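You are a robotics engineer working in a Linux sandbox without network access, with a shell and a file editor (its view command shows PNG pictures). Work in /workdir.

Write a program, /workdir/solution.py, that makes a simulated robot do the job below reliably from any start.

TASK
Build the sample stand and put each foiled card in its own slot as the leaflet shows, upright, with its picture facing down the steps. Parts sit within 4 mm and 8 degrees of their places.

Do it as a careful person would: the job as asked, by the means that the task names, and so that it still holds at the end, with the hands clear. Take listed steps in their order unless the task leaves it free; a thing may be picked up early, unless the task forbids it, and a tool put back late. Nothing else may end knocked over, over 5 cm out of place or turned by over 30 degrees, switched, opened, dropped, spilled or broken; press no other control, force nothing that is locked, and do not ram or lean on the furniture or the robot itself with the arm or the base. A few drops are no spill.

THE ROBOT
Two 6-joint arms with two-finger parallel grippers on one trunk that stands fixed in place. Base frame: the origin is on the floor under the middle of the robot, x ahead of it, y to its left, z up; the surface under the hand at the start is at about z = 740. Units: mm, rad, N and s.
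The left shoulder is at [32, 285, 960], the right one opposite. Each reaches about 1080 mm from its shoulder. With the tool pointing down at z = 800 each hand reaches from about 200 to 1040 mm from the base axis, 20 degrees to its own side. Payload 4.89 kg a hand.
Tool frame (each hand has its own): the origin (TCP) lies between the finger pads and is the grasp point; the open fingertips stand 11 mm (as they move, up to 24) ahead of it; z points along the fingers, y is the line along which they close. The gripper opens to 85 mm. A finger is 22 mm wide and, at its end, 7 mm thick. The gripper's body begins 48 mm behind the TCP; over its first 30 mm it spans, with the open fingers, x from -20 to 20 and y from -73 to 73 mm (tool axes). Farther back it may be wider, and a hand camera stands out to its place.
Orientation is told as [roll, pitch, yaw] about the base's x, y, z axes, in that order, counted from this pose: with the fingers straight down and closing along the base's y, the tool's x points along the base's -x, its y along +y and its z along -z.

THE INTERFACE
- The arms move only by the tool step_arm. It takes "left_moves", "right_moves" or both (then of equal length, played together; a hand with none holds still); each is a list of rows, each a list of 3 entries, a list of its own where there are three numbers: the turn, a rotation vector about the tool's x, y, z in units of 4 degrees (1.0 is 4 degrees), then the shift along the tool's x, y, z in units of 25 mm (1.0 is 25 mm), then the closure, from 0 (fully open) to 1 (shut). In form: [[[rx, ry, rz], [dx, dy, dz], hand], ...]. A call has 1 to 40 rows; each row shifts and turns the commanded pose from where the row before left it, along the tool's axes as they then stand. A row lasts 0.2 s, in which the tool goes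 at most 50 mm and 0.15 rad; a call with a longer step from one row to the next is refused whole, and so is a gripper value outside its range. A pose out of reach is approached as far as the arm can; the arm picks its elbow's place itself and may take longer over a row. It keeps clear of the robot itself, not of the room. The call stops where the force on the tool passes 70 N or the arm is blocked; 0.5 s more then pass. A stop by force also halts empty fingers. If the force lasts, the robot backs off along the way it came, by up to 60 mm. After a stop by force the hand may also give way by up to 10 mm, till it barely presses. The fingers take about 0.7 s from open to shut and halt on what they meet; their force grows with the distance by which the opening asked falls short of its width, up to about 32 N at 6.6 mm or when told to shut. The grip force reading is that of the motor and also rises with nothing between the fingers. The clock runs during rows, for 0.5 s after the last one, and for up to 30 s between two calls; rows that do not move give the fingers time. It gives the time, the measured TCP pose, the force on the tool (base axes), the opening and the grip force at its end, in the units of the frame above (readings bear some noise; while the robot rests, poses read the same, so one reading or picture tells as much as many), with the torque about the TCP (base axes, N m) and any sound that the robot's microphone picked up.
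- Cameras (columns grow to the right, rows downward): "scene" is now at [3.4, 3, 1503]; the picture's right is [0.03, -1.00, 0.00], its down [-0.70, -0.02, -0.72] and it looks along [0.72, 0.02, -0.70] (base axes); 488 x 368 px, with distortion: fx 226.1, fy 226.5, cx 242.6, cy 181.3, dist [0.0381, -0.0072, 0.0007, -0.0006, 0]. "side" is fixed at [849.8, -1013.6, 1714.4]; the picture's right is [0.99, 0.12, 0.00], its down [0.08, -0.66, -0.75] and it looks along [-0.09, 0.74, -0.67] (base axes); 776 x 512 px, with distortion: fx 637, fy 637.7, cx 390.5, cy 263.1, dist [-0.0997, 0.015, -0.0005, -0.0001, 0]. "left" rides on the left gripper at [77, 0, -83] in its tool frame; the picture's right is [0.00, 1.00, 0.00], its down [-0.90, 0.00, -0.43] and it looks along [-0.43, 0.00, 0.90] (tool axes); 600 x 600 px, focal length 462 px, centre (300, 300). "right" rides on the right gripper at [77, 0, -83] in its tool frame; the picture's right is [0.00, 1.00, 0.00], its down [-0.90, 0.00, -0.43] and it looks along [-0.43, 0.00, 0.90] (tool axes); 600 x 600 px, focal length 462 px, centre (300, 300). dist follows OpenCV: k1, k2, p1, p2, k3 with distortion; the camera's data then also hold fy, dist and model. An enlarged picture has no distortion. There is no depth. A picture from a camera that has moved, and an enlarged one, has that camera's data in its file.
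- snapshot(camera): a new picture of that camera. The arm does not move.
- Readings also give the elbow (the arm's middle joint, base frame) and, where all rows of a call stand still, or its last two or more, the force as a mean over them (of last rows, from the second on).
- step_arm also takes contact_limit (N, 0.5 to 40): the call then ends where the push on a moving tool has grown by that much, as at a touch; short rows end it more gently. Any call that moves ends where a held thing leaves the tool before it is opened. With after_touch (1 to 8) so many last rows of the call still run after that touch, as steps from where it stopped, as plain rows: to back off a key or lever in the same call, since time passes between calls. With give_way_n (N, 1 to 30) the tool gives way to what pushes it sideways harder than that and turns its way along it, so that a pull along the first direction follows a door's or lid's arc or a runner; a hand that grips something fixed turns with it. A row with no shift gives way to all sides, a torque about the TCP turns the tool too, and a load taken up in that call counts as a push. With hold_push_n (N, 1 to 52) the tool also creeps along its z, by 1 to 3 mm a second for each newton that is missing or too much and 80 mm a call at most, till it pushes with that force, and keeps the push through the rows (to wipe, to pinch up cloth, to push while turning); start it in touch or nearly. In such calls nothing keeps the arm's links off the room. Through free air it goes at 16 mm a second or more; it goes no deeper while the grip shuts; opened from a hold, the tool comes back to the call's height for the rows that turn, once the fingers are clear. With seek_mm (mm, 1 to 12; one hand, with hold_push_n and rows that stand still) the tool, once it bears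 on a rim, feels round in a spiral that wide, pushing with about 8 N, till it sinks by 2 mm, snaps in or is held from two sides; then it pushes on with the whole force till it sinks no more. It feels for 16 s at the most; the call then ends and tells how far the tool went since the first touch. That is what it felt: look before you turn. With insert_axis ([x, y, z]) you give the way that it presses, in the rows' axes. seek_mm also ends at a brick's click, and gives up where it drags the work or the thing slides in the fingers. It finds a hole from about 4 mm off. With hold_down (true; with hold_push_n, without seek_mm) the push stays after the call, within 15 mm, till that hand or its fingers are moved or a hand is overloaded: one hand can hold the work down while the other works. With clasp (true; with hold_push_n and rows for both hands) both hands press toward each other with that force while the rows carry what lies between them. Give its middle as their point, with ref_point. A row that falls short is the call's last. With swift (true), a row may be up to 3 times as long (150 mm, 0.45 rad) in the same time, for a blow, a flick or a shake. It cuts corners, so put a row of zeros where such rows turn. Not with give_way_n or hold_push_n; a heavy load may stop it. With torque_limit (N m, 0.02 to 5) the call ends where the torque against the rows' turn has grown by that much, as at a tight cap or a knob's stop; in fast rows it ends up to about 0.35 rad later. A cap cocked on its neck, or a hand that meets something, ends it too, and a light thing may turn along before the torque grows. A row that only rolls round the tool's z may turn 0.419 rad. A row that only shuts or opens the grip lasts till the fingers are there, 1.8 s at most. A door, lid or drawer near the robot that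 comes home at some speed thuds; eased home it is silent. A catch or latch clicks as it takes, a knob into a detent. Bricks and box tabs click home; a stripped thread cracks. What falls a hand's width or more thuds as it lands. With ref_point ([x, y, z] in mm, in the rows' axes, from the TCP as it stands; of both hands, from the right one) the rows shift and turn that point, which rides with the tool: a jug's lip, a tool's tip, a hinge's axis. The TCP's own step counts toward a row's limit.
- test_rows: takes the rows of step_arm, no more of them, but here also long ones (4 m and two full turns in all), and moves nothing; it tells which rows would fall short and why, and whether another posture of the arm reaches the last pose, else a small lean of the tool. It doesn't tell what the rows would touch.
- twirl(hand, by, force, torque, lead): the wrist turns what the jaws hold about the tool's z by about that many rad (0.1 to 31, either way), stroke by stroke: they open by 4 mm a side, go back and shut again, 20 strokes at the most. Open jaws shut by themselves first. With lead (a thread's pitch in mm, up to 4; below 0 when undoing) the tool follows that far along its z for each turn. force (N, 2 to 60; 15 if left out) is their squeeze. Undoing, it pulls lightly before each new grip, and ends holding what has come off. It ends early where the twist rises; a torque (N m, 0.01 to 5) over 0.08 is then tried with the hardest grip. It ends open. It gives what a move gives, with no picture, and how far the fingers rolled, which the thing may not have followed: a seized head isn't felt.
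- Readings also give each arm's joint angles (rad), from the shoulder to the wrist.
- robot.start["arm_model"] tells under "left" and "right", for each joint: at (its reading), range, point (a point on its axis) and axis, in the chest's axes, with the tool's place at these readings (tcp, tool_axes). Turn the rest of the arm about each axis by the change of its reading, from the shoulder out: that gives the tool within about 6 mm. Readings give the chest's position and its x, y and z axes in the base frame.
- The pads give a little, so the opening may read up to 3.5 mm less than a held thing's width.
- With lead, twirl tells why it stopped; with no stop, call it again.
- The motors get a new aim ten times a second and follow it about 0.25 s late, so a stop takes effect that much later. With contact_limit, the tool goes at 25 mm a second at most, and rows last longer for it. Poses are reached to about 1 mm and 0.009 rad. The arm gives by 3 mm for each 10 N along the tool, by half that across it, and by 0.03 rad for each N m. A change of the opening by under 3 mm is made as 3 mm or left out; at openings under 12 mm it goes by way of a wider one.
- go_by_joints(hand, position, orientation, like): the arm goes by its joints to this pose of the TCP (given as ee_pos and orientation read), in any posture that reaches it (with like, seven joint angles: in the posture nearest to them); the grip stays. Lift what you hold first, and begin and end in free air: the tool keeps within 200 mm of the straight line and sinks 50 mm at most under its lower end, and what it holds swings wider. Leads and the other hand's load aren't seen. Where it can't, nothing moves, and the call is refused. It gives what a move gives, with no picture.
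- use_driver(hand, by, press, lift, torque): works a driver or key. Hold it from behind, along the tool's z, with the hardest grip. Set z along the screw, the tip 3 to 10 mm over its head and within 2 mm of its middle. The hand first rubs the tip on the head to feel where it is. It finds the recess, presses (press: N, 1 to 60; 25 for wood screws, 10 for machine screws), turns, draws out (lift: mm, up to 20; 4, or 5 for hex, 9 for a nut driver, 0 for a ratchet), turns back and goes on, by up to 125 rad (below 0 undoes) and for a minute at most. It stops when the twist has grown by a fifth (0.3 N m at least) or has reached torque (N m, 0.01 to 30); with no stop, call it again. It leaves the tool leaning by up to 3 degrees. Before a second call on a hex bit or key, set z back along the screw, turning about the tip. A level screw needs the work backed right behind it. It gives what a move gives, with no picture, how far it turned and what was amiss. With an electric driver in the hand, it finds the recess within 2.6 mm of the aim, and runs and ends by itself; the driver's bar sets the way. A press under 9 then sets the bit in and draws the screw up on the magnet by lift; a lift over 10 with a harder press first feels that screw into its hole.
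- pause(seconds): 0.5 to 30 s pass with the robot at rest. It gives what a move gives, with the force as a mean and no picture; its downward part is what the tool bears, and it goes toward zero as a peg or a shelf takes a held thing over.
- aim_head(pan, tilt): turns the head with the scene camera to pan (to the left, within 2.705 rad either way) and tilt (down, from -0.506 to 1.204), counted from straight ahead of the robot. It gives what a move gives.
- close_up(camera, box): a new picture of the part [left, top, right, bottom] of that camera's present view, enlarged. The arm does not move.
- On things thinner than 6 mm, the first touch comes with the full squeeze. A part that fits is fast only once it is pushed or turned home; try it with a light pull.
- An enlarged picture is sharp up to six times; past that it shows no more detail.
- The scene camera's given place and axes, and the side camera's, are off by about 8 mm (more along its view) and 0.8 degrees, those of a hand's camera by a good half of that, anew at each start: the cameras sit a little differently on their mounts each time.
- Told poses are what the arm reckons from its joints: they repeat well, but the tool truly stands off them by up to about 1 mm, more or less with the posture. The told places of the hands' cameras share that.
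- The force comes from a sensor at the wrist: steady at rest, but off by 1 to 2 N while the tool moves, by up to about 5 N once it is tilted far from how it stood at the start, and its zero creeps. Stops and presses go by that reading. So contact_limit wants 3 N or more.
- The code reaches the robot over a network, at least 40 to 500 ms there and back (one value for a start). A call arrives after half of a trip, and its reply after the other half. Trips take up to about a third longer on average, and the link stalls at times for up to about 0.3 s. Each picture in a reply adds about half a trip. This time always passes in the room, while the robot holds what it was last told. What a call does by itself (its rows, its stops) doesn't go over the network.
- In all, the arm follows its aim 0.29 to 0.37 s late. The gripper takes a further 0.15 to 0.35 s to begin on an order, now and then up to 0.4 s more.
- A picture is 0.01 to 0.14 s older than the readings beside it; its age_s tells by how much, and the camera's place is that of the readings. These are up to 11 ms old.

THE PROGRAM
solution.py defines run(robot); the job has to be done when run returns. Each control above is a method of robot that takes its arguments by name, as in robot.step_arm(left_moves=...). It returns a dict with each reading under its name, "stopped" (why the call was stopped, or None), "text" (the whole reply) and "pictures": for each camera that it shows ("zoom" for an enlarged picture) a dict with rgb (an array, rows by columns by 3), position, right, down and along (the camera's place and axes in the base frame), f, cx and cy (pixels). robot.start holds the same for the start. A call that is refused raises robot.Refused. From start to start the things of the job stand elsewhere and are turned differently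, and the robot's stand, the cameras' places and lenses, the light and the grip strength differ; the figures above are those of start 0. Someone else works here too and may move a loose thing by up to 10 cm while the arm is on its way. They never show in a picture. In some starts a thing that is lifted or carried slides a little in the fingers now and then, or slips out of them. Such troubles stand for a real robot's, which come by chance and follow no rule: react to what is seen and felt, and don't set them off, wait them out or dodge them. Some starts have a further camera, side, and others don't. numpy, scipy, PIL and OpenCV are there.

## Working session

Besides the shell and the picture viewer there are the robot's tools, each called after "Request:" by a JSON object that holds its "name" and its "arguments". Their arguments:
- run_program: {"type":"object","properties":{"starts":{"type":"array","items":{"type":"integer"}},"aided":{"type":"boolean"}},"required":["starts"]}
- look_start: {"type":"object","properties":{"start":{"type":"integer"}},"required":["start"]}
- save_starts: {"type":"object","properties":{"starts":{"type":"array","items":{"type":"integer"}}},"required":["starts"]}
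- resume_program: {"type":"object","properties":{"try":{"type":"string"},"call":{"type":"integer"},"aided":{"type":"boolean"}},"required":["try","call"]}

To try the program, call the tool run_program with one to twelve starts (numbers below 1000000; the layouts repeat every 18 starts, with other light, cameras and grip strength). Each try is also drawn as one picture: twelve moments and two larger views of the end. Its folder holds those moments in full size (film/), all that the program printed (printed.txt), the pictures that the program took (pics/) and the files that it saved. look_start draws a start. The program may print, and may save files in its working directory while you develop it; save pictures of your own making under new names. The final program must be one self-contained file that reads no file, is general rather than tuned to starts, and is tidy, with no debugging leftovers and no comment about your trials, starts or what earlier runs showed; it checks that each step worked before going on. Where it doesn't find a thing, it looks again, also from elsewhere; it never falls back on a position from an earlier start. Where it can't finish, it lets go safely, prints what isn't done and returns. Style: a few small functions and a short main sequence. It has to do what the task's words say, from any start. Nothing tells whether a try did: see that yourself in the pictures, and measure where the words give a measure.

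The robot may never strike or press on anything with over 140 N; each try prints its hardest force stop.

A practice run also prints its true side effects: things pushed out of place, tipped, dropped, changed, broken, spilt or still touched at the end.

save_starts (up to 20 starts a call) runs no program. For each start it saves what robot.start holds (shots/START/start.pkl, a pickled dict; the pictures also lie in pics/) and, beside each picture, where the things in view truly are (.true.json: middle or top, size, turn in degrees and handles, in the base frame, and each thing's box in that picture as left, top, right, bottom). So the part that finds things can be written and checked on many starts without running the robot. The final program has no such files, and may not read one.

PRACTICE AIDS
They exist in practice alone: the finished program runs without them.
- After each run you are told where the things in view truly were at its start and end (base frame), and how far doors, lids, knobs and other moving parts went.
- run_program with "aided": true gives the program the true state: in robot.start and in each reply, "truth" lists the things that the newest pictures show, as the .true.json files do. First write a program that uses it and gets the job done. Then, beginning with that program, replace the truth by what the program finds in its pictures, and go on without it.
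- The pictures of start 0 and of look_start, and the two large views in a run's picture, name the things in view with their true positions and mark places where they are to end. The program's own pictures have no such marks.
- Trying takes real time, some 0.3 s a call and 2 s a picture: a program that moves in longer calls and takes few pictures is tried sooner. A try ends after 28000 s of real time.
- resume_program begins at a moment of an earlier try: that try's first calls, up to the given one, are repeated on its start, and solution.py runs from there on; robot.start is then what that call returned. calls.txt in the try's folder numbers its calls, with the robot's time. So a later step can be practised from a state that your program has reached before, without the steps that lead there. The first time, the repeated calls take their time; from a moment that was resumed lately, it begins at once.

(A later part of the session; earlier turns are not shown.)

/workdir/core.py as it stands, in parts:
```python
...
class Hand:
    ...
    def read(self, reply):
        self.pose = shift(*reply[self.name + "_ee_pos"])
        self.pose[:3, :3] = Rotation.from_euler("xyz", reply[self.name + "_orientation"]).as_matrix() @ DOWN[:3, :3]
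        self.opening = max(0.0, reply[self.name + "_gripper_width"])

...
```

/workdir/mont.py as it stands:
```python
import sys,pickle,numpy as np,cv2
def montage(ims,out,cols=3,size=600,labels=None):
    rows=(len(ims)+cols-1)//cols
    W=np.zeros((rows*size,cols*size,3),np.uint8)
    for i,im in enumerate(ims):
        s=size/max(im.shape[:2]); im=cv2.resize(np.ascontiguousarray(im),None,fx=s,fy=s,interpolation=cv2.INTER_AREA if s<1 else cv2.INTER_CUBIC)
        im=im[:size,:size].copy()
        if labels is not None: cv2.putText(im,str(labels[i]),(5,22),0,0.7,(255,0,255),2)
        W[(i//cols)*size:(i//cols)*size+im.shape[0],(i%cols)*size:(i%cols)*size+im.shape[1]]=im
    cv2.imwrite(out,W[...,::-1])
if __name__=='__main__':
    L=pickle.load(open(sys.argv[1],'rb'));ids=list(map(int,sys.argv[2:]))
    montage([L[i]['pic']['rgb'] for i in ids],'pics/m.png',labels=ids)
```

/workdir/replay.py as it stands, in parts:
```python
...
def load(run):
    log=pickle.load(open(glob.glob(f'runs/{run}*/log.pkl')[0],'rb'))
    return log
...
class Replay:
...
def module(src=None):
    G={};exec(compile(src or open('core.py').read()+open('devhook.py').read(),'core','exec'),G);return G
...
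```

```bash
cd /workdir && cat > tsurv2.py <<'E'
import sys,io,contextlib,re,time
from replay import *
cv2.setNumThreads(1)
for run in sys.argv[1:]:
    G=module(open('core.py').read());rb=Replay(load(run));L=[];idf=G['identify']
    def ident(*a):
        o=idf(*a);L.append('%s%02.0f'%(a[2].name[0:1],100*o[1]));return o
    G['identify']=ident;b=G['Bench'](rb);t0=time.time()
    try:G['survey'](b)
    except End:print('END')
    except G['Trouble'] as t:print('TROUBLE',t)
    ref=[]
    for l in open(glob.glob(f'runs/{run}*/printed.txt')[0]):
        m=re.match(r'SURVEY (cheek|rail|card) (.*?) \[(.*?)\] \[(.*?)\]',l)
        if m: ref.append((m[1],m[2],np.array(m[3].split(),float),np.array(m[4].split(),float)))
    out=[]
    for t in b.things[2:]:
        r=min([q for q in ref if q[0]==t.shape.name and q[1]==str(t.label)],key=lambda q:np.linalg.norm(q[2]-t.pose[:3,3]));e=np.linalg.norm(r[2]-t.pose[:3,3])
        if t.shape.name!='card' or e>1: out.append('%s %.1f%s'%(t.shape.name[:2],e,'' if G['level'](b,t) else ' TILT %s %s'%(G['spin_of'](np.linalg.inv(G['upright'](b,t.pose))@t.pose).round(),r[3])))
    print(run,'%.0fs'%(time.time()-t0),' '.join(L),'|',' '.join(out),'LACK' if G['lacking'](b) else '',flush=True)
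E
export OMP_NUM_THREADS=1 OPENBLAS_NUM_THREADS=1; (python3 tsurv2.py $(ls runs | grep -E '^012') > o1.txt 2>&1 &); python3 tsurv2.py $(ls runs | grep -E '^01[1]') 010_start101 010_start103 010_start105 > o2.txt 2>&1; sleep 60; cat o1.txt o2.txt
```

```text
012_start2016 42s r93 r90 r98 c92 c92 | ra 0.0 ra 0.0 ra 0.4 ch 0.4 ch 0.1 
012_start2017 47s r78 r53 r52 r77 r99 c94 c88 | ra 0.1 ra 0.1 ra 0.3 ch 0.4 ch 0.3 
012_start2018 43s r94 r92 r98 c94 c98 | ra 0.0 ra 0.1 ra 0.1 ch 0.1 ch 0.3 
012_start2019 42s r98 r93 r99 c93 c98 | ra 0.0 ra 0.0 ra 0.1 ch 0.0 ch 0.1 
012_start2020 45s r89 r85 r91 c93 c97 | ra 0.1 ra 0.1 ra 0.1 ch 0.3 ch 0.2 
012_start2021 45s r96 r92 r89 c95 c96 | ra 0.0 ra 0.0 ra 0.1 ch 0.1 ch 0.3 
012_start2022 41s r90 r87 r89 c92 c92 | ra 0.0 ra 0.0 ra 0.1 ch 0.2 ch 0.1 
012_start2023 46s r39 r80 r86 r89 c91 c96 | ra 0.1 ra 0.1 ra 0.0 ch 0.2 ch 0.1 
012_start2024 64s r94 r87 r46 r46 r41 r34 r39 r33 c93 c97 r87 | ra 0.0 ra 0.1 ch 0.2 ch 0.1 ra 0.0 TILT [20. -2.  0.] [-19.61   2.05 -84.03] 
011_start100 38s r85 r85 r80 c93 c94 | ra 0.0 ra 0.0 ra 0.1 ch 0.1 ch 0.3 
011_start102 80s r83 r85 r67 c48 c44 c29 c46 c32 c30 c40 c45 c47 c45 c45 c41 r96 c92 c93 | ra 0.0 ra 0.0 ra 0.2 ch 0.1 ch 167.0 
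011_start106 46s r86 r82 r55 r97 c93 c98 | ra 0.1 ra 0.1 ra 0.1 ch 0.1 ch 0.3 
011_start107 50s r55 r40 r78 r86 r87 c82 c87 | ra 0.1 ra 0.1 ra 0.2 ch 0.1 ch 0.3 
011_start5 45s r91 r90 r91 c89 c91 | ra 0.1 ra 0.1 ra 0.7 ch 0.4 ch 0.1 
010_start101 42s r91 r99 r91 c93 c93 | ca 1.2 ca 1.1 ca 1.4 ra 0.1 ra 0.2 ra 0.1 ch 0.4 ch 0.6 
010_start103 43s r84 r84 r90 c91 c96 | ca 1.1 ca 1.2 ca 1.5 ra 0.1 ra 0.1 ra 0.2 ch 0.3 ch 0.2 
010_start105 44s r81 r77 r87 c90 c84 | ca 2.5 ra 0.0 ra 0.6 ra 0.0 ch 0.1 ch 0.4 
```

```bash
cd /workdir && wc -l core.py core_v5.py devhook.py && sed -n 1,420p core.py
```

```text
  1172 core.py
  1184 core_v5.py
   103 devhook.py
  2459 total
"""Builds the stepped sample stand and fills it with the nine foiled cards.

Lengths are in mm, angles in degrees, poses are 4 x 4 matrices. A part's own frame has its origin in
the middle of its underside, x along its length, y across it (the way the fingers close) and z up.
"""
import itertools
from collections import Counter

import cv2
import numpy as np
from numpy.linalg import inv, norm
from scipy.ndimage import gaussian_filter1d, maximum_filter1d
from scipy.optimize import linear_sum_assignment
from scipy.spatial import cKDTree
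from scipy.spatial.transform import Rotation

# The leaflet's arrangement: rows from the lowest step up, each from left to right as seen from the front.
LEAFLET = ((("cream", "flower"), ("blue", "star"), ("black", "wreath")),
           (("black", "star"), ("cream", "wreath"), ("blue", "flower")),
           (("blue", "wreath"), ("black", "flower"), ("cream", "star")))
TABLE_Z = 740.0
GROOVE, PEG, SLOT = 10.0, 11.0, 12.0     # how deep a cheek, a rail and a card go in
TOUCH = 3.5                              # the force (N) that counts as a touch
LIFT = 35.0                              # takes a part clear of its socket
STEPS = ((-44, 30), (0, 56), (44, 82))   # a cheek's pegs: place along it, height of the tread
PEG_SPAN, SLOT_PITCH = 105.0, 64.0
RACK_SLOTS = [(x, y) for y in (-222, -308) for x in (-100, -50, 0, 50, 100)]


class Trouble(Exception):
    """A step did not work out."""


# ---------------------------------------------------------------- geometry

def shift(x=0.0, y=0.0, z=0.0):
    pose = np.eye(4)
    pose[:3, 3] = x, y, z
    return pose


def turn(x=0.0, y=0.0, z=0.0):
    pose = np.eye(4)
    pose[:3, :3] = Rotation.from_rotvec([x, y, z], degrees=True).as_matrix()
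    return pose


def apply(pose, points):
    return np.asarray(points, float) @ pose[:3, :3].T + pose[:3, 3]


def spin_of(pose):
    return Rotation.from_matrix(pose[:3, :3]).as_rotvec(degrees=True)


def heading(direction):
    return np.degrees(np.arctan2(direction[1], direction[0]))


def apart(a, b):
    """Distance and angle between two poses."""
    return norm(a[:3, 3] - b[:3, 3]), norm(spin_of(inv(a) @ b))


def solids(placed):
    """Centres, axes and half sizes of the boxes in a list of (pose, boxes)."""
    return (np.vstack([apply(pose, boxes.mean(1)) for pose, boxes in placed]),
            np.vstack([np.tile(pose[:3, :3].T, (len(boxes), 1, 1)) for pose, boxes in placed]),
            np.vstack([(boxes[:, 1] - boxes[:, 0]) / 2 for _, boxes in placed]))


def gap(first, second):
    """A lower bound of the distance between two sets of solids, by separating axes."""
    (centre_a, axes_a, half_a), (centre_b, axes_b, half_b) = first, second
    a, b = np.broadcast_arrays(axes_a[:, None], axes_b[None])
    axes = np.concatenate([a, b, np.cross(a[:, :, :, None], b[:, :, None]).reshape(*a.shape[:2], 9, 3)], 2)
    axes /= np.maximum(norm(axes, axis=3, keepdims=True), 1e-6)
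    spans = (abs(axes @ a.swapaxes(2, 3)) @ half_a[:, None, :, None]
             + abs(axes @ b.swapaxes(2, 3)) @ half_b[None, :, :, None])
    return (abs(axes @ (centre_b[None] - centre_a[:, None])[..., None]) - spans).max(2).min()


def entries(eye, rays, blockers):
    """For each solid and each ray from the eye, after how many of its lengths the ray enters; infinite if never."""
    result = []
    for centre, axes, half in zip(*blockers):
        origin, ray = axes @ (eye - centre), axes @ rays.T + 1e-9
        near, far = (0.05 - half - origin)[:, None] / ray, (half - 0.05 - origin)[:, None] / ray
        enter, leave = np.minimum(near, far).max(0), np.maximum(near, far).min(0)
        result.append(np.where((enter < leave) & (leave > 0), enter, np.inf))
    return np.array(result)


def hidden(points, eye, blockers):
    """Which of the points lie behind one of the solids, seen from the eye."""
    return entries(eye, points - eye, blockers).min(0) < 1


# ---------------------------------------------------------------- models of the parts and the gripper

def box(x, y, length, width, bottom, top):
    return (x - length / 2, y - width / 2, bottom), (x + length / 2, y + width / 2, top)


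def loop(corners):
    return list(zip(corners, corners[1:] + corners[:1]))


def rectangle(x, y, length, width, z):
    return loop([(x + i * length / 2, y + j * width / 2, z) for i, j in ((-1, -1), (1, -1), (1, 1), (-1, 1))])


def circle(x, radius, z):
    return loop([(x + radius * np.cos(a), radius * np.sin(a), z) for a in np.arange(10) * np.pi / 5])


def prism(profile, width):
    near, far = ([(x, y, z) for x, z in profile] for y in (-width / 2, width / 2))
    return loop(near) + loop(far) + list(zip(near, far))


def block(length, width, height):
    return prism([(-length / 2, 0), (length / 2, 0), (length / 2, height), (-length / 2, height)], width)


class Shape:
    """Boxes that fill a thing, and points along its edges with the edges' directions."""

    def __init__(self, name, boxes, edges, spacing=2.5):
        self.name, self.boxes = name, np.array(boxes, float)
        self.size = np.ptp(self.boxes.reshape(-1, 3), axis=0)
        self.middle = np.array([0, 0, self.size[2] / 2])
        points, tangents = [], []
        for a, b in np.array(edges, float):
            count = max(2, round(norm(b - a) / spacing))
            points += [a + (b - a) * (i + 1) / (count + 1) for i in range(count)]
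            tangents += [(b - a) / norm(b - a)] * count
        self.points, self.tangents = np.array(points), np.array(tangents)

    def filling(self, spacing=9):
        """A grid of points inside the shape, counted from its middle."""
        counts = np.maximum(np.rint(self.size / spacing), 1).astype(int)
        points = ((np.indices(counts).reshape(3, -1).T + 0.5) / counts - 0.5) * self.size
        inside = abs((points + self.middle)[:, None] - self.boxes.mean(1)) < np.ptp(self.boxes, axis=1) / 2
        return points[inside.all(2).any(1)]


BOARD = Shape("board", [box(0, 0, 320, 720, 0, 12), box(0, -265, 250, 160, 12, 24)],
              rectangle(0, 0, 320, 720, 12), 8)
PLINTH = Shape("plinth", [box(0, 0, 156, 250, 0, 18)],
               block(156, 250, 18) + [e for y in (-PEG_SPAN, PEG_SPAN) for e in rectangle(0, y, 133.5, 13.5, 18)], 4)
CHEEK = Shape("cheek", [box(x / 2 + 22, 0, 88 - x, 12, 0, z) for x, z in STEPS]
              + [box(x, 0, 7, 7, z, z + 11) for x, z in STEPS],
              prism([(-66, 0), (66, 0), (66, 82), (22, 82), (22, 56), (-22, 56), (-22, 30), (-66, 30)], 12))
RAIL = Shape("rail", [box(0, 0, 234, 20, 0, 18)],
             block(234, 20, 18) + circle(-PEG_SPAN, 3.85, 18) + circle(PEG_SPAN, 3.85, 18)
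             + [e for i in (-1, 0, 1) for e in rectangle(i * SLOT_PITCH, 0, 56.2, 3.3, 18)])
CARD = Shape("card", [box(0, 0, 55, 2, 0, 75)],
             block(55, 2, 75) + [((-20, 1, z), (20, 1, z)) for z in (18.6, 20.8)])   # with the foiled underline
OPEN_PADS = Shape("pads", [box(0, 0, 1, 1, -70, -69)],
                  [((11.5, s * y, -22), (11.5, s * y, 4)) for s in (-1, 1) for y in (44.15, 49.25)]
                  + [((-5.5, s * 42.6, 9.75), (6.5, s * 42.6, 9.75)) for s in (-1, 1)], 0.6)
DEPTH = {CHEEK: GROOVE, RAIL: PEG, CARD: SLOT}
SAG = {CHEEK: 12, RAIL: 0, CARD: 30}   # room for a carried part to slide down in the fingers
SEEN = {CHEEK: 0.5, RAIL: 0.62, CARD: 0.38}   # the least share of its edges by which a part counts as seen
PLACES = ([(CHEEK, side) for side in (-1, 1)] + [(RAIL, step) for step in range(3)]
          + [(CARD, step, slot) for step in range(3) for slot in range(3)])
DOWN = turn(y=180)
HAND_CAMERA = shift(77, 0, -83) @ turn(y=-25.5) @ turn(z=90)


def fingertip(opening):
    """How far the fingertips stand ahead of the TCP."""
    return np.sqrt(57.5 ** 2 - (opening / 2 - 5.6) ** 2) - 33.5


def gripper_boxes(opening):
    """The gripper in its tool frame: exact pads, and the rest with a margin."""
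    tip, inner = fingertip(opening), opening / 2
    boxes = [box(0, 0, 84, 84, -260, -72), box(0, 0, 44, 138 + opening / 6, -100, -46),
             box(70, 0, 66, 34, -125, -76), box(-50, 0, 30, 40, -140, -90)]
    for side in (-1, 1):
        boxes += [box(0, side * (inner + 3.5), 22, 7, tip - 36, tip),
                  box(0, side * (inner + 10), 18, 8, tip - 36, tip - 10),
                  box(0, side * (inner + 11), 40, 20, tip - 50, tip - 35),
                  box(0, side * (inner + 21), 44, 36, -50, tip - 45)]
    return np.array(boxes)


class Thing:
    """A part or a camera's mount. While a hand holds it, its pose counts in that hand's tool frame."""

    def __init__(self, shape, pose, holder=None):
        self.shape, self.pose, self.holder = shape, pose, holder
        self.pivot = np.zeros(3)   # the point about which it is likely to turn
        self.label = None          # a card's colour and motif
        self.origin = pose         # where it was picked up
        self.grasped = None        # how it lay in the fingers then

    def moved(self, pose, change):
        return pose @ shift(*self.pivot) @ change @ shift(*-self.pivot)

    def world(self, view=None):
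        if self.holder is None:
            return self.pose
        return (view.tools[self.holder] if view else self.holder.pose) @ self.pose


# ---------------------------------------------------------------- pictures

class View:
    """A picture, the camera that took it, and how the hands stood."""

    def __init__(self, picture, base, mount, hands):
        self.rgb = picture["rgb"][..., :3].astype(np.float32)
        self.image = 16 * np.sqrt(self.rgb + 5)
        self.focal, self.centre = picture["f"], np.array([picture["cx"], picture["cy"]]) - 0.5
        self.base, self.mount = base, mount
        self.outdated = None   # a thing that may have shifted since
        self.tools = {hand: hand.pose for hand in hands}
        self.grippers = [(hand.pose, gripper_boxes(hand.opening)) for hand in hands]

    @property
    def camera(self):
        return self.base @ self.mount.pose

    def project(self, points):
        local = apply(inv(self.camera), points)
        return local[..., :2] / np.maximum(local[..., 2:], 1) * self.focal + self.centre

    def contains(self, pixels, margin=3):
        return ((pixels > margin) & (pixels < np.array(self.rgb.shape[1::-1]) - 1 - margin)).all(-1)

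    def rays(self):
        """The lines of sight through every third pixel of every third row, in the base frame."""
        rows, columns = np.mgrid[1:self.rgb.shape[0]:3, 1:self.rgb.shape[1]:3]
        flat = (np.dstack([columns, rows]) - self.centre) / self.focal
        return np.dstack([flat, np.ones(rows.shape)]) @ self.camera[:3, :3].T

    def blockers(self, things):
        """Whatever may hide an edge; the box round the camera itself does not."""
        own = [(pose, boxes[~((abs(apply(inv(pose), self.camera[:3, 3]) - boxes.mean(1))
                               < np.ptp(boxes, axis=1) / 2 + 8).all(1))]) for pose, boxes in self.grippers]
        return solids([(t.world(self), t.shape.boxes) for t in things] + own)


def sample(image, pixels):
    pixels = np.clip(pixels, -9, 9999).astype(np.float32)
    return cv2.remap(image, pixels[..., 0], pixels[..., 1], cv2.INTER_LINEAR)


def edge_lines(view, thing, chosen=slice(None)):
    """Where a thing's edge points should be in a view: in space, in pixels, and the normals there."""
    pose, shape = thing.world(view), thing.shape
    points = apply(pose, shape.points[chosen])
    pixels = view.project(points)
    along = view.project(points + 0.1 * shape.tangents[chosen] @ pose[:3, :3].T) - pixels
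    return points, pixels, along[:, ::-1] * (1, -1) / (norm(along, axis=1, keepdims=True) + 1e-9)


def clear_edges(view, things):
    """For each thing, its edge points that are in sight and not crowded by another edge; of a card, the outline counts."""
    points, pixels, normals = (np.vstack(part) for part in zip(*(edge_lines(view, t) for t in things)))
    owner = np.repeat(np.arange(len(things)), [len(t.shape.points) for t in things])
    pads, card, stale = np.array([(t.shape is OPEN_PADS, t.shape is CARD, t is view.outdated) for t in things])[owner].T
    good = view.contains(pixels) & ~stale
    good[good] = pads[good] | ~hidden(points[good], view.camera[:3, 3], view.blockers(things))
    middles = view.project([apply(t.world(view), t.shape.boxes[0].mean(0)) for t in things])
    outward = abs(((pixels - middles[owner]) * normals).sum(1))
    pairs = np.flatnonzero(good)[cKDTree(pixels[good]).query_pairs(8, output_type="ndarray")]
    i, j = np.vstack([pairs, pairs[:, ::-1]]).T
    across = abs(((pixels[i] - pixels[j]) * normals[i]).sum(1))
    crowded = (abs((normals[i] * normals[j]).sum(1)) > 0.97) & (across > 0.9) & (across < 2.8)
    good[i[crowded & ~(card[i] & (owner[i] == owner[j]) & (outward[i] > outward[j]))]] = False
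    return {thing: np.flatnonzero(good[owner == k]) for k, thing in enumerate(things)}


def rarity(normals):
    """Weights for edge points that give each direction of edge about the same say."""
    return 1 / (15 + (abs(normals @ normals.T) > 0.85).sum(1))


def best_slide(strength, offsets, normals, reach):
    """How far each edge moves under the shift in the picture that lays the most edges on strong ones."""
    answer = maximum_filter1d(strength / (strength + 8), 3 + 2 * int(reach / 8), axis=1)
    steps = np.linspace(-reach, reach, 2 * int(min(reach, 20)) + 3)
    slides = np.array([s for s in itertools.product(steps, steps) if np.hypot(*s) <= reach])
    columns = np.rint((slides @ normals.T - offsets[0]) / (offsets[1] - offsets[0])).astype(int)
    scores = answer[np.arange(len(normals)), columns] @ rarity(normals) * (1 - 0.12 * norm(slides, axis=1) / reach)
    return normals @ slides[scores.argmax()]


def match_edges(view, thing, chosen, reach):
    """The picture's edges within reach (mm) of the model's: which points have one, where, its normal and strength."""
    points, pixels, normals = edge_lines(view, thing, chosen)
    reach = max(reach * view.focal / np.median(norm(points - view.camera[:3, 3], axis=1)), 1.0)
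    offsets = np.arange(-np.ceil(reach) - 5, np.ceil(reach) + 5.1, 0.5)
    across = pixels[:, None] + normals[:, None] * offsets[:, None]
    profile = sum(sample(view.image, across + k * normals[:, None, ::-1] * (1, -1)) for k in (-1, 0, 1)) / 3
    strength = 2 * norm(gaussian_filter1d(profile, 1.3, axis=1, order=1), axis=2) * view.contains(across)
    expected = best_slide(strength, offsets, normals, reach) if reach > 2.5 else np.zeros(len(pixels))
    left, peak, right = strength[:, :-2], strength[:, 1:-1], strength[:, 2:]
    gate = max(1.5, reach / 5)
    worth = peak * np.exp(-0.5 * ((offsets[1:-1] - expected[:, None]) / gate) ** 2)
    worth *= (peak >= left) & (peak > right) & (left * right > 0)
    pick = np.arange(len(pixels)), worth.argmax(1)
    bend = np.minimum(left[pick] - 2 * peak[pick] + right[pick], -1e-6)
    found = offsets[1:-1][pick[1]] + 0.25 * (left[pick] - right[pick]) / bend
    good = worth[pick] > 2.5
    return chosen[good], (pixels + normals * found[:, None])[good], normals[good], peak[pick][good], gate


def edge_terms(view, thing, match, loose):
    """The misses of matched edges in pixels, and how they change as each of the loose things moves."""
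    chosen, found, normals = match[:3]
    to_camera = inv(view.camera) @ thing.world(view)
    local = apply(to_camera, thing.shape.points[chosen])
    flat = local[:, :2] / local[:, 2:]
    misses = ((flat * view.focal + view.centre - found) * normals).sum(1)
    slope = np.c_[normals, -(normals * flat).sum(1)] * view.focal / local[:, 2:]
    changes = np.zeros((len(chosen), len(loose), 6))
    for k, item in enumerate(loose):
        if item is thing:
            own = slope @ to_camera[:3, :3]
            changes[:, k] = np.c_[own, np.radians(np.cross(thing.shape.points[chosen] - thing.pivot, own))]
        elif item is view.mount:
            changes[:, k] = -np.c_[slope, np.radians(np.cross(local, slope))]
    return misses, changes.reshape(len(chosen), 6 * len(loose))


def fit(views, things, loose, anchors=(), reaches=(4, 1.5, 0)):
    """Moves the loose things and mounts until the models' edges lie on those in the views.

    loose gives each one's doubt along and about its own axes; anchors are matched but stay as they are.
    Returns for each matched thing the share of its visible edges that the views bear out.
    """
    stiffness = np.concatenate(list(loose.values())) ** -2.0
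    first, state = [item.pose for item in loose], np.zeros(len(stiffness))
    matched = [item for item in (*loose, *anchors) if item.shape]
    for reach in reaches:
        sight = {view: clear_edges(view, things) for view in views}
        matches = [(view, t, match_edges(view, t, sight[view][t], reach))
                   for view in views for t in matched if len(sight[view][t]) > 8]
        for slack in (4, 2, 1, 1, 1):
            normal, pull = np.diag(stiffness), stiffness * state
            for view, thing, match in matches:
                misses, changes = edge_terms(view, thing, match, loose)
                weights = 0.5 / (1 + (misses / (slack * match[4] / 3)) ** 2)
                normal, pull = normal + changes.T * weights @ changes, pull + changes.T @ (weights * misses)
            state = state - np.linalg.solve(normal, pull)
            for item, pose, change in zip(loose, first, state.reshape(-1, 6)):
                item.pose = item.moved(pose, shift(*change[:3]) @ turn(*change[3:]))
    hits, totals = dict.fromkeys(matched, 0), dict.fromkeys(matched, 0)
    for view, thing, match in matches:
        chosen = sight[view][thing]
        weights = rarity(edge_lines(view, thing, chosen)[2])
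        borne_out = (abs(edge_terms(view, thing, match, loose)[0]) < 1) * np.clip(match[3] / 6 - 0.5, 0, 1)
        hits[thing] += weights[np.isin(chosen, match[0])] @ borne_out
        totals[thing] += weights.sum()
    return {t: hits[t] / max(0.8, totals[t]) for t in matched}


def around(step):
    return [shift(x, y) for x in (0, -step, step) for y in (0, -step, step)]


def search(views, things, loose, changes, reaches=(8, 3, 1.5, 0)):
    """Fits once for each change to the first loose thing's starting pose; keeps the best fit and returns its share."""
    thing, first, results = next(iter(loose)), [item.pose for item in loose], []
    for change in changes:
        thing.pose = thing.moved(first[0], change)
        share = fit(views, things, loose, reaches=reaches)[thing]
        results.append((share - 0.03 * bool(results), [item.pose for item in loose]))
        for item, pose in zip(loose, first):
            item.pose = pose
    share, poses = max(results, key=lambda result: result[0])
    for item, pose in zip(loose, poses):
        item.pose = pose
    return share


# ---------------------------------------------------------------- finding things

CHANCE = np.random.default_rng(0)
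CELL = 2.0
GRID = np.stack(np.meshgrid(np.arange(480, 1160, CELL), np.arange(-560, 560, CELL), indexing="ij"), -1)


def warmth(rgb):
    return (rgb[..., 0] - rgb[..., 2]) / (rgb[..., 0] + rgb[..., 2] + 1)


def slab(mask, shape, z):
    """A slab of that shape, laid where the mask best fills its rim and leaves its surroundings free."""
    size, found = mask.shape[::-1], []
    for yaw in np.arange(-45, 45, 1.5):
        warp = cv2.getRotationMatrix2D((size[0] / 2, size[1] / 2), yaw, 1)
        turned = cv2.warpAffine(mask.astype(np.float32), warp, size, flags=cv2.WARP_INVERSE_MAP)
        inner, edge, outer = (cv2.boxFilter(turned, -1, np.rint((shape.size[1::-1] + rim) / CELL).astype(int) | 1,
                                            normalize=False) for rim in (-40, 0, 40))
        _, score, _, at = cv2.minMaxLoc((2 * edge - inner - outer) * CELL ** 2 / (40 * shape.size[:2].sum()))
        found.append((score, yaw, (warp @ (*at, 1))[::-1] * CELL + GRID[0, 0]))
    score, yaw, place = max(found, key=lambda each: each[0])
    if score < 0.3:
        raise Trouble(f"the {shape.name} is not in sight")
    return Thing(shape, shift(*place, z) @ turn(z=yaw))


def find_board_and_plinth(view):
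    """The board is the warm patch on the table, the plinth the grey one on the board."""
    rgb = sample(view.rgb, view.project(np.dstack([GRID, np.full(GRID.shape[:2], TABLE_Z + 20)])))
    rgb = cv2.GaussianBlur(rgb, (0, 0), 1.5)
    warm, green = warmth(rgb), rgb[..., 1]
    grey = np.median(warm[green > 60])
    wood = (warm > grey + 0.14) & (green > 50)
    pale = (warm < grey + 0.06) & (green > 0.55 * np.median(green[wood]))
    return [slab(wood, BOARD, TABLE_Z), slab(pale, PLINTH, TABLE_Z + 12)]


# Warmth, rosiness and brightness as tones() measures them, counted from those of the board.
```

```bash
cd /workdir && sed -n 420,800p core.py
```

```text
# Warmth, rosiness and brightness as tones() measures them, counted from those of the board.
TONES = {"wood": (-0.1, 0.36, -0.35), "black": (-0.37, 0.28, -0.45), "blue": (-1.0, 0.44, -0.28), "cream": (-0.23, 0.08, 0)}


def tones(rgb):
    return np.log(rgb + 8.0) @ np.array([[1, 2, 0], [0, -4, 0.35], [-1, 2, 0]])


def evidence(view, things, colour):
    """A coarse picture of the known things' distance, and of whether a pixel has this colour (1) or theirs (-1)."""
    rays = view.rays()
    seen = tones(cv2.medianBlur(view.rgb.astype(np.uint8), 5)[1::3, 1::3]).reshape(-1, 3)
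    depths = entries(view.camera[:3, 3], rays.reshape(-1, 3), view.blockers(things))
    front = np.where(np.isfinite(depths.min(0)), depths.argmin(0), -1)
    usual, sought = seen.copy(), np.median(seen[(front == 0) | (front == 1)], axis=0) + TONES[colour]
    for solid in np.unique(front):
        usual[front == solid] = np.median(seen[front == solid], axis=0)
    votes = np.clip((np.minimum(norm(seen - usual, axis=1), 0.4) - norm(seen - sought, axis=1)) / 0.15, -1, 1)
    votes *= np.clip(norm(usual - sought, axis=1) / 0.1 - 1.5, 0, 1) * np.where(front < 0, 0.25, 1)
    return np.c_[np.minimum(depths.min(0), 2000), votes].reshape(*rays.shape[:2], 2).astype(np.float32)


def votes_for(view, picture, points):
    """The evidence at points that nothing known hides."""
    depth, votes = np.moveaxis(sample(picture, (view.project(points) - 1) / 3), -1, 0)
    return votes * ((points - view.camera[:3, 3]) @ view.camera[:3, 2] < depth + 5)


def coverage(pictures, shape, centres, spins):
    """For each of these poses of a shape, the evidence summed over its outlines in all views."""
    axes, total = spins.as_matrix(), 0
    points = centres[:, None] + shape.filling() @ axes.swapaxes(1, 2)
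    for view, picture in pictures.items():
        sight = centres - view.camera[:3, 3]
        area = abs(sight[:, None] @ axes)[:, 0] @ (1 / shape.size) / norm(sight, axis=1)
        total += area * votes_for(view, picture, points).mean(1)
    return total


def proposals(views, things, shape, colour):
    """Distinct poses, best first, in which a shape covers its colour in the views; they are bred from random ones."""
    pictures, brood = {view: evidence(view, things, colour) for view in views}, 40
    places = apply(things[0].pose, CHANCE.uniform((-190, -390, 5), (190, 390, 180), (500, 400, 3)))
    votes = np.array([votes_for(view, picture, places) for view, picture in pictures.items()])
    support = np.minimum(votes, 2 * votes).sum(0)
    places = places.reshape(-1, 3)[np.argsort(-support.ravel())]
    centres = places[np.sort(np.unique(places[:9000] // 25, axis=0, return_index=True)[1])[:120]]
    spins = Rotation.random(len(centres), CHANCE)
    for scale in (90, 45, *np.geomspace(25, 1.2, 26)):
        steps, turns = CHANCE.normal(0, 1, (2, len(centres), brood, 3)) * np.reshape((min(scale, 15), scale), (2, 1, 1, 1))
        turns[:, 1:7] += np.vstack([90 * np.eye(3), 180 * np.eye(3)])
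        steps[:, 0] = turns[:, 0] = 0
        spins = spins[np.arange(len(centres)).repeat(brood)] * Rotation.from_rotvec(turns.reshape(-1, 3), degrees=True)
        centres = (centres[:, None] + steps).reshape(-1, 3)
        scores = coverage(pictures, shape, centres, spins)
        best = scores.reshape(-1, brood).argmax(1) + np.arange(0, len(scores), brood)
        best = best[np.argsort(-scores[best])][:max(25, int(0.9 * len(best)))]
        centres, spins = centres[best], spins[best]
    return [shift(*centre) @ turn(*spins[k].as_rotvec(degrees=True)) @ shift(*-shape.middle)
            for k, centre in enumerate(centres) if (norm(centres[:k] - centre, axis=1) > 7).all()]


def face(views, thing, things, points):
    """The colours at points on a thing's face, from the view that shows it best, and which of them it shows."""
    points, faces = apply(thing.pose, points), []
    for view in views:
        pixels = view.project(points)
        seen = ~hidden(points.reshape(-1, 3), view.camera[:3, 3], view.blockers(things)).reshape(points.shape[:2])
        seen &= view.contains(pixels)
        size = cv2.contourArea(pixels[[0, 0, -1, -1], [0, -1, -1, 0]].astype(np.float32))
        faces.append((seen.mean() ** 6 * size, sample(view.rgb, pixels) / np.percentile(view.rgb[..., 1], 70), seen))
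    return max(faces, key=lambda each: each[0])[1:]


def agreement(values, pattern, seen):
    """Above 0 where what is seen of a face follows a pattern, below 0 where it does not."""
    if seen.mean() < 0.3 or np.ptp(pattern[seen] * 1) * np.ptp(values[seen]) == 0:
        return 0
    return (np.corrcoef(values[seen], pattern[seen])[0, 1] - 0.3) * seen.mean()


def likeness(views, card, things):
    """How well a card's face agrees with each colour and each motif."""
    x, z = np.meshgrid(np.arange(22, -23, -1), np.arange(70, 29, -1))
    colours, seen = face(views, card, things, np.stack([x, np.full(x.shape, 1.2), z], -1))
    paper = np.median(colours[seen | ~seen.any()], axis=0)
    foil = cv2.GaussianBlur(norm(colours - paper, axis=2).astype(np.float32), (0, 0), 1.2)
    radius, level = np.hypot(x, z - 49.5), abs(z - 49.5)
    motifs = {"wreath": abs(radius - 14.5) < 3,
              "star": (radius < 6) | ((radius < 14) & (np.minimum(abs(x), level) < 1.5)),
              "flower": (np.hypot(x, z - 57) < 8) | ((abs(x) < 9) & (abs(z - 37 - abs(x) / 2) < 2))}
    scores, blue = {name: agreement(foil, mask, seen) for name, mask in motifs.items()}, -3 * warmth(paper)
    return {**scores, "blue": blue, "cream": paper[0] - blue / 2, "black": 0.7 - paper[2] - blue / 2}


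def marks(views, part, things):
    """How well the views bear out a card's motif, or a rail's slots, on the side where they should be."""
    if part.shape is CARD:
        return likeness(views, part, things)[part.label[1]]
    x, y = np.meshgrid(np.arange(-90, 91, 2), np.arange(-7, 8))
    colours, seen = face(views, part, things, np.stack([x, y, np.full(x.shape, 18.2)], -1))
    return agreement(-colours.sum(2), abs(y) < 2, seen)


def turn_to_marks(views, part, things):
    """Of the poses with the same outline, gives a card or a rail the one that its marks speak for."""
    flips = {CARD: [turn(), turn(z=180), turn(y=180), turn(x=180)], RAIL: [turn(x=a) for a in (0, 90, 180, 270)]}
    options = []
    for pose in [part.pose @ shift(*part.shape.middle) @ flip @ shift(*-part.shape.middle) for flip in flips[part.shape]]:
        part.pose = pose
        options.append((marks(views, part, things) + 0.03 * pose[2, 2] - 0.02 * pose[0, 2], pose))
    part.pose = max(options, key=lambda option: option[0])[1]


def label_cards(views, cards, labels, things):
    """Shares the labels out among the cards so that they agree best with the faces."""
    scores = [likeness(views, card, things) for card in cards]
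    table = [[score[colour] + score[motif] for colour, motif in labels] for score in scores]
    for i, j in zip(*linear_sum_assignment(np.reshape(table, (len(cards), len(labels))), maximize=True)):
        cards[i].label = labels[j]


# ---------------------------------------------------------------- the robot

class Hand:
    """One arm with its gripper and camera."""

    def __init__(self, start, name):
        self.name, self.side = name, 1 if name == "left" else -1
        self.shoulder = np.add(start["arm_model"][name]["point"][0], start["chest position"])
        self.mount = Thing(None, HAND_CAMERA)
        self.home = shift(560, self.side * 430, TABLE_Z + 290) @ DOWN
        self.closure = 0.0
        self.read(start)

    def read(self, reply):
        self.pose = shift(*reply[self.name + "_ee_pos"])
        self.pose[:3, :3] = Rotation.from_euler("xyz", reply[self.name + "_orientation"]).as_matrix() @ DOWN[:3, :3]
        self.opening = max(0.0, reply[self.name + "_gripper_width"])

    def posture(self, pose):
        """The reach that is left at a pose, and the angle of the last joint there."""
        wrist = pose[:3, 3] - 242 * pose[:3, 2] - self.shoulder
        bearing = np.radians(heading(wrist)) + self.side * np.arcsin(127 / max(norm(wrist[:2]), 127))
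        axis = np.array([-np.sin(bearing), np.cos(bearing), 0])
        link = np.cross(pose[:3, 2], axis)
        link /= norm(link)
        spare = 817 - norm(np.cross(wrist - 100 * link, axis))
        return spare, np.degrees(np.arctan2(pose[:3, 1] @ link, -pose[:3, 0] @ link))

    def spare(self, pose):
        """The reach that is left at a pose and a little above it; none if the last joint is near its stop."""
        spare, roll = self.posture(pose)
        return min(spare, self.posture(shift(z=LIFT) @ pose)[0]) if abs(roll) < 165 else 0

    def drawn_in(self, pose, margin=15):
        """The pose, moved toward the shoulder as far as it takes to reach it."""
        inward = self.shoulder[:2] - pose[:2, 3]
        for _ in range(60):
            if self.posture(pose)[0] > margin:
                break
            pose = shift(*5 * inward / norm(inward)) @ pose
        return pose

    def rows(self, poses, stride):
        """step_arm rows that lead from the present pose through the given ones."""
        rows, now = [], self.pose
        for goal in poses:
            spin, way = spin_of(inv(now) @ goal), goal[:3, 3] - now[:3, 3]
            count = int(max(norm(way) / stride, norm(spin) / 8)) + 1
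            for _ in range(count):
                rows.append([(spin / count / 4).tolist(), (way @ now[:3, :3] / count / 25).tolist(), self.closure])
                now = shift(*way / count) @ now @ turn(*spin / count)
        return rows


class Bench:
    """The robot and what it knows of the things on the table."""

    def __init__(self, robot):
        self.robot = robot
        self.left, self.right = self.hands = [Hand(robot.start, name) for name in ("left", "right")]
        self.head = np.eye(4)   # how the head's camera stands off its told pose
        self.board = self.plinth = None
        self.things = []
        self.built = {}   # the parts in the stand, by their place
        self.surveyed = False

    def loose(self, *shapes):
        return [t for t in self.things if t.shape in shapes and t not in self.built.values()]

    def todo(self):
        return [place for place in PLACES if place not in self.built]

    def step(self, hand, rows, **options):
        """Plays rows and returns why they were stopped, if they were."""
        for first in range(0, len(rows), 40):
            reply = self.robot.step_arm(**{hand.name + "_moves": rows[first:first + 40]}, **options)
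            for each in self.hands:
                each.read(reply)
            if reply["stopped"]:
                return reply["stopped"]
        return None

    def move(self, hand, *poses, stride=40):
        stopped = self.step(hand, hand.rows(poses, stride) + [[[0, 0, 0], [0, 0, 0], hand.closure]])
        if stopped:
            raise Trouble(f"the {hand.name} hand was stopped: {stopped}")

    def feel(self, hand, pose, stride):
        """Goes toward a pose in short rows until it touches something; returns the distance left."""
        self.step(hand, hand.rows([pose], stride), contact_limit=TOUCH)
        return apart(hand.pose, pose)[0]

    def seek(self, hand):
        """Presses the held part lightly on a rim and feels round until it sinks in."""
        self.step(hand, [[[0, 0, 0], [0, 0, 0], hand.closure]] * 3, hold_push_n=8, seek_mm=1.5,
                  insert_axis=(-hand.pose[2, :3]).tolist())

    def grip(self, hand, opening):
        hand.closure = float(np.clip(1 - opening / 85, 0, 1))
        self.step(hand, [[[0, 0, 0], [0, 0, 0], hand.closure]] * 2)

    def look(self, hand):
        return View(self.robot.snapshot(camera=hand.name)["pictures"][hand.name], hand.pose, hand.mount, self.hands)

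    def watch(self, point, width):
        """An enlarged picture from the head of a field about this wide round a point."""
        scene = self.robot.start["pictures"]["scene"]
        camera = shift(*scene["position"])
        camera[:3, :3] = Rotation.from_matrix(np.c_[scene["right"], scene["down"], scene["along"]]).as_matrix()
        view = View(scene, camera, Thing(None, self.head), self.hands)
        size = np.array(scene["rgb"].shape[1::-1])
        field = size * np.clip(width / norm(point - camera[:3, 3]) * view.focal / size[0], 1 / 6, 1)
        corner = np.clip(view.project(point) - field / 2, 0, size - field)
        reply = self.robot.close_up(camera="scene", box=np.rint([*corner, *corner + field]).astype(int).tolist())
        return View(reply["pictures"]["zoom"], camera, view.mount, self.hands)

    def obstacles(self, skip=(), table=True):
        placed = [(t.pose, t.shape.boxes) for t in self.things if t not in skip and not t.holder]
        return solids(placed + table * [(np.eye(4), np.array([box(1000, 0, 1000, 2000, TABLE_Z - 50, TABLE_Z)]))])


# ---------------------------------------------------------------- moving about

def paths(hand, start, goal):
    """Ways between two poses, lowest first: up, across while turning about the vertical, and down."""
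    swing = (heading(goal[:2, 1]) - heading(start[:2, 1]) + 180) % 360 - 180
    tilt = spin_of(inv(start) @ turn(z=-swing) @ goal)
    wanted = hand.posture(start)[1] - hand.posture(goal)[1]
    swing = min((swing - 360, swing, swing + 360), key=lambda s: abs(s - wanted))
    for rise, bow in itertools.product((0, 20, 45, 75, 110), (0, 1, -1)):
        height = max(start[2, 3], goal[2, 3]) + rise
        count = int(max(norm(goal[:2, 3] - start[:2, 3]) / 30, abs(swing) / 7.5, norm(tilt) / 7.5)) + 1
        path = []
        for t in np.linspace(0, 1, count + 1):
            share = np.clip((t * (1 + abs(bow)) - (bow < 0), t * (1 + abs(bow)) - (bow > 0)), 0, 1)
            pose = turn(z=swing * t) @ start @ turn(*tilt * t)
            pose[:3, 3] = *start[:2, 3] + share * (goal[:2, 3] - start[:2, 3]), height
            path.append(hand.drawn_in(pose, min(12, hand.posture(start)[0] - 1, hand.posture(goal)[0] - 1)))
        yield path + [goal]


def free(path, load, obstacles, margin):
    """Whether boxes that ride with the tool keep off the obstacles all along a path."""
    for a, b in zip(path, path[1:]):
        for t in np.linspace(1, 0, int(norm(b[:3, 3] - a[:3, 3]) / 20) + 1, endpoint=False):
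            tool = shift(*(t - 1) * (b[:3, 3] - a[:3, 3])) @ b
            if gap(solids([(tool @ pose, boxes) for pose, boxes in load]), obstacles) < margin:
                return False
    return True


def route(hand, start, goal, load, obstacles, sag=0):
    """The first way that keeps clear, or as clear as its own ends are, with room for the load to sag on the way across."""
    ends = min(gap(solids([(end @ pose, boxes) for pose, boxes in load]), obstacles) for end in (start, goal))
    for path in paths(hand, start, goal):
        across = [shift(z=-sag) @ pose for pose in path[:-1]]
        if (all(abs(hand.posture(pose)[1]) < 173 for pose in path) and free(across[:1] + across, load, obstacles, 12)
                and all(free(leg, load, obstacles, min(ends - 1, 4)) for leg in ([start, path[0]], path[-2:]))):
            return path
    return None


def travel(bench, hand, goal, opening=None, sag=0):
    """Takes a hand to a pose through free air, setting empty fingers to an opening on the way."""
    load = [(np.eye(4), gripper_boxes(w)) for w in {hand.opening, opening or hand.opening}]
    load += [(t.pose, t.shape.boxes) for t in bench.things if t.holder is hand]
    path = route(hand, hand.pose, goal, load, bench.obstacles(), sag)
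    if path is None:
        raise Trouble(f"no free way for the {hand.name} hand")
    if opening:
        hand.closure = max(0.0, 1 - opening / 85)
    bench.move(hand, *path)


def park(bench, *hands):
    for hand in hands:
        if apart(hand.pose, hand.home)[0] > 20:
            travel(bench, hand, hand.home)


def visit(bench, hand, frame, stations):
    """Views from stations given as (x, y, z, yaw, lean) in a frame, with the other hand out of the way."""
    park(bench, *(other for other in bench.hands if other is not hand))
    views = []
    for x, y, z, yaw, lean in stations:
        travel(bench, hand, hand.drawn_in(frame @ shift(x, y, z) @ turn(z=yaw) @ turn(y=-lean) @ DOWN, 25), 85)
        views.append(bench.look(hand))
    return views


# ---------------------------------------------------------------- the stand

def supports(bench, place):
    """The things that the part at a place goes into; None for one that is not in the stand yet."""
    shape, index = place[:2]
    if shape is CHEEK:
        return [bench.plinth]
    return [bench.built.get(under) for under in ([(CHEEK, 1), (CHEEK, -1)] if shape is RAIL else [(RAIL, index)])]


def seat(bench, place):
    """The pose of the part at a place, from where its supports were last seen."""
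    (shape, index), under = place[:2], [thing.pose for thing in supports(bench, place)]
    if shape is CHEEK:
        return shift(*apply(under[0], (0, index * PEG_SPAN, 18 - GROOVE))) @ turn(z=heading(under[0][:2, 0]))
    if shape is CARD:
        ends = sorted(apply(under[0], [(-1, 0, 18), (1, 0, 18)]), key=lambda end: -end @ bench.plinth.pose[:3, 1])
        along = (1 - place[2]) * SLOT_PITCH
    else:
        ends, along = [apply(pose, (STEPS[index][0], 0, STEPS[index][1])) for pose in under], 0
    return shift(*np.mean(ends, 0)) @ turn(z=heading(ends[0] - ends[1])) @ shift(along, 0, -SLOT * (shape is CARD))


def seated(bench, place, part, share):
    """Whether a part that was just fitted with this share sits in its place."""
    middle = shift(z=part.shape.size[2] / 2)
    error = inv(seat(bench, place) @ middle) @ part.pose @ middle
    return share > 0.4 and (abs(error[:3, 3]) < (3, 5.5, 3)).all() and norm(spin_of(error)) < 7


def wanted(place):
    return LEAFLET[place[1]][place[2]] if place[0] is CARD else None


def describe(place):
    if place[0] is CHEEK:
        return "left cheek" if place[1] > 0 else "right cheek"
    return " ".join([*(wanted(place) or ()), place[0].name, f"of step {place[1] + 1}"])


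# ---------------------------------------------------------------- the survey

SURE = 0.73                             # the share of its edges that leaves no doubt about a find
LYING = (8, 8, 0.5, 0.2, 0.2, 5)        # doubts along and about a thing's axes, for fit()
TUMBLED = (6, 6, 6, 8, 8, 8)
STANDING = (1.5, 1.5, 0.5, 0.4, 0.3, 0.5)
SLOTTED = (2, 2, 0.5, 1, 0.5, 1)
HELD = (3, 0.1, 3, 0.2, 3, 0.1)
SLIDING = (3, 0.01, 3, 0.01, 3, 0.01)
HEAD = (0.5, 0.5, 0.5, 0.15, 0.15, 0.05)
LENGTHWISE = [shift(x) for x in (0, -13, 13)]   # starting poses for search()
SLID = [shift(x, 0, -z) for z in range(0, 56, 8) for x in (0, -9, 9)[:3 if z < 10 else 1]] + [turn(y=-8), turn(y=8)]


def calibrate(bench, hand):
    """Looks at the plinth from three sides to find how the hand's camera really sits."""
    side = hand.side
    views = visit(bench, hand, bench.plinth.pose, [(-50, side * 120, 220, -side * 90, 0),
                                                   (-130, side * 40, 230, 0, 0), (-50, side * 40, 200, side * 90, -10)])
    plinth, pads = bench.plinth, Thing(OPEN_PADS, np.eye(4), hand)
    board = inv(plinth.pose) @ bench.board.pose
    hand.mount.pose = HAND_CAMERA
    loose = {plinth: (30, 30, 0.01, 0.02, 0.02, 4), hand.mount: (4, 4, 6, 0.6, 0.6, 0.6)}
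    search(views, [plinth], loose, around(24), (20, 12, 6, 3))
    search(views, [plinth], loose, around(7), (6, 3, 1.5, 0))
    loose = {plinth: (3, 3, 1, 0.02, 0.02, 1), hand.mount: (2, 2, 2, 0.4, 0.4, 0.4)}
    if min(fit(views, [plinth, pads], loose, [pads], (4, 2, 1, 0)).values()) < 0.65:
        raise Trouble("the plinth was not recognised")
    bench.board.pose = plinth.pose @ board
```

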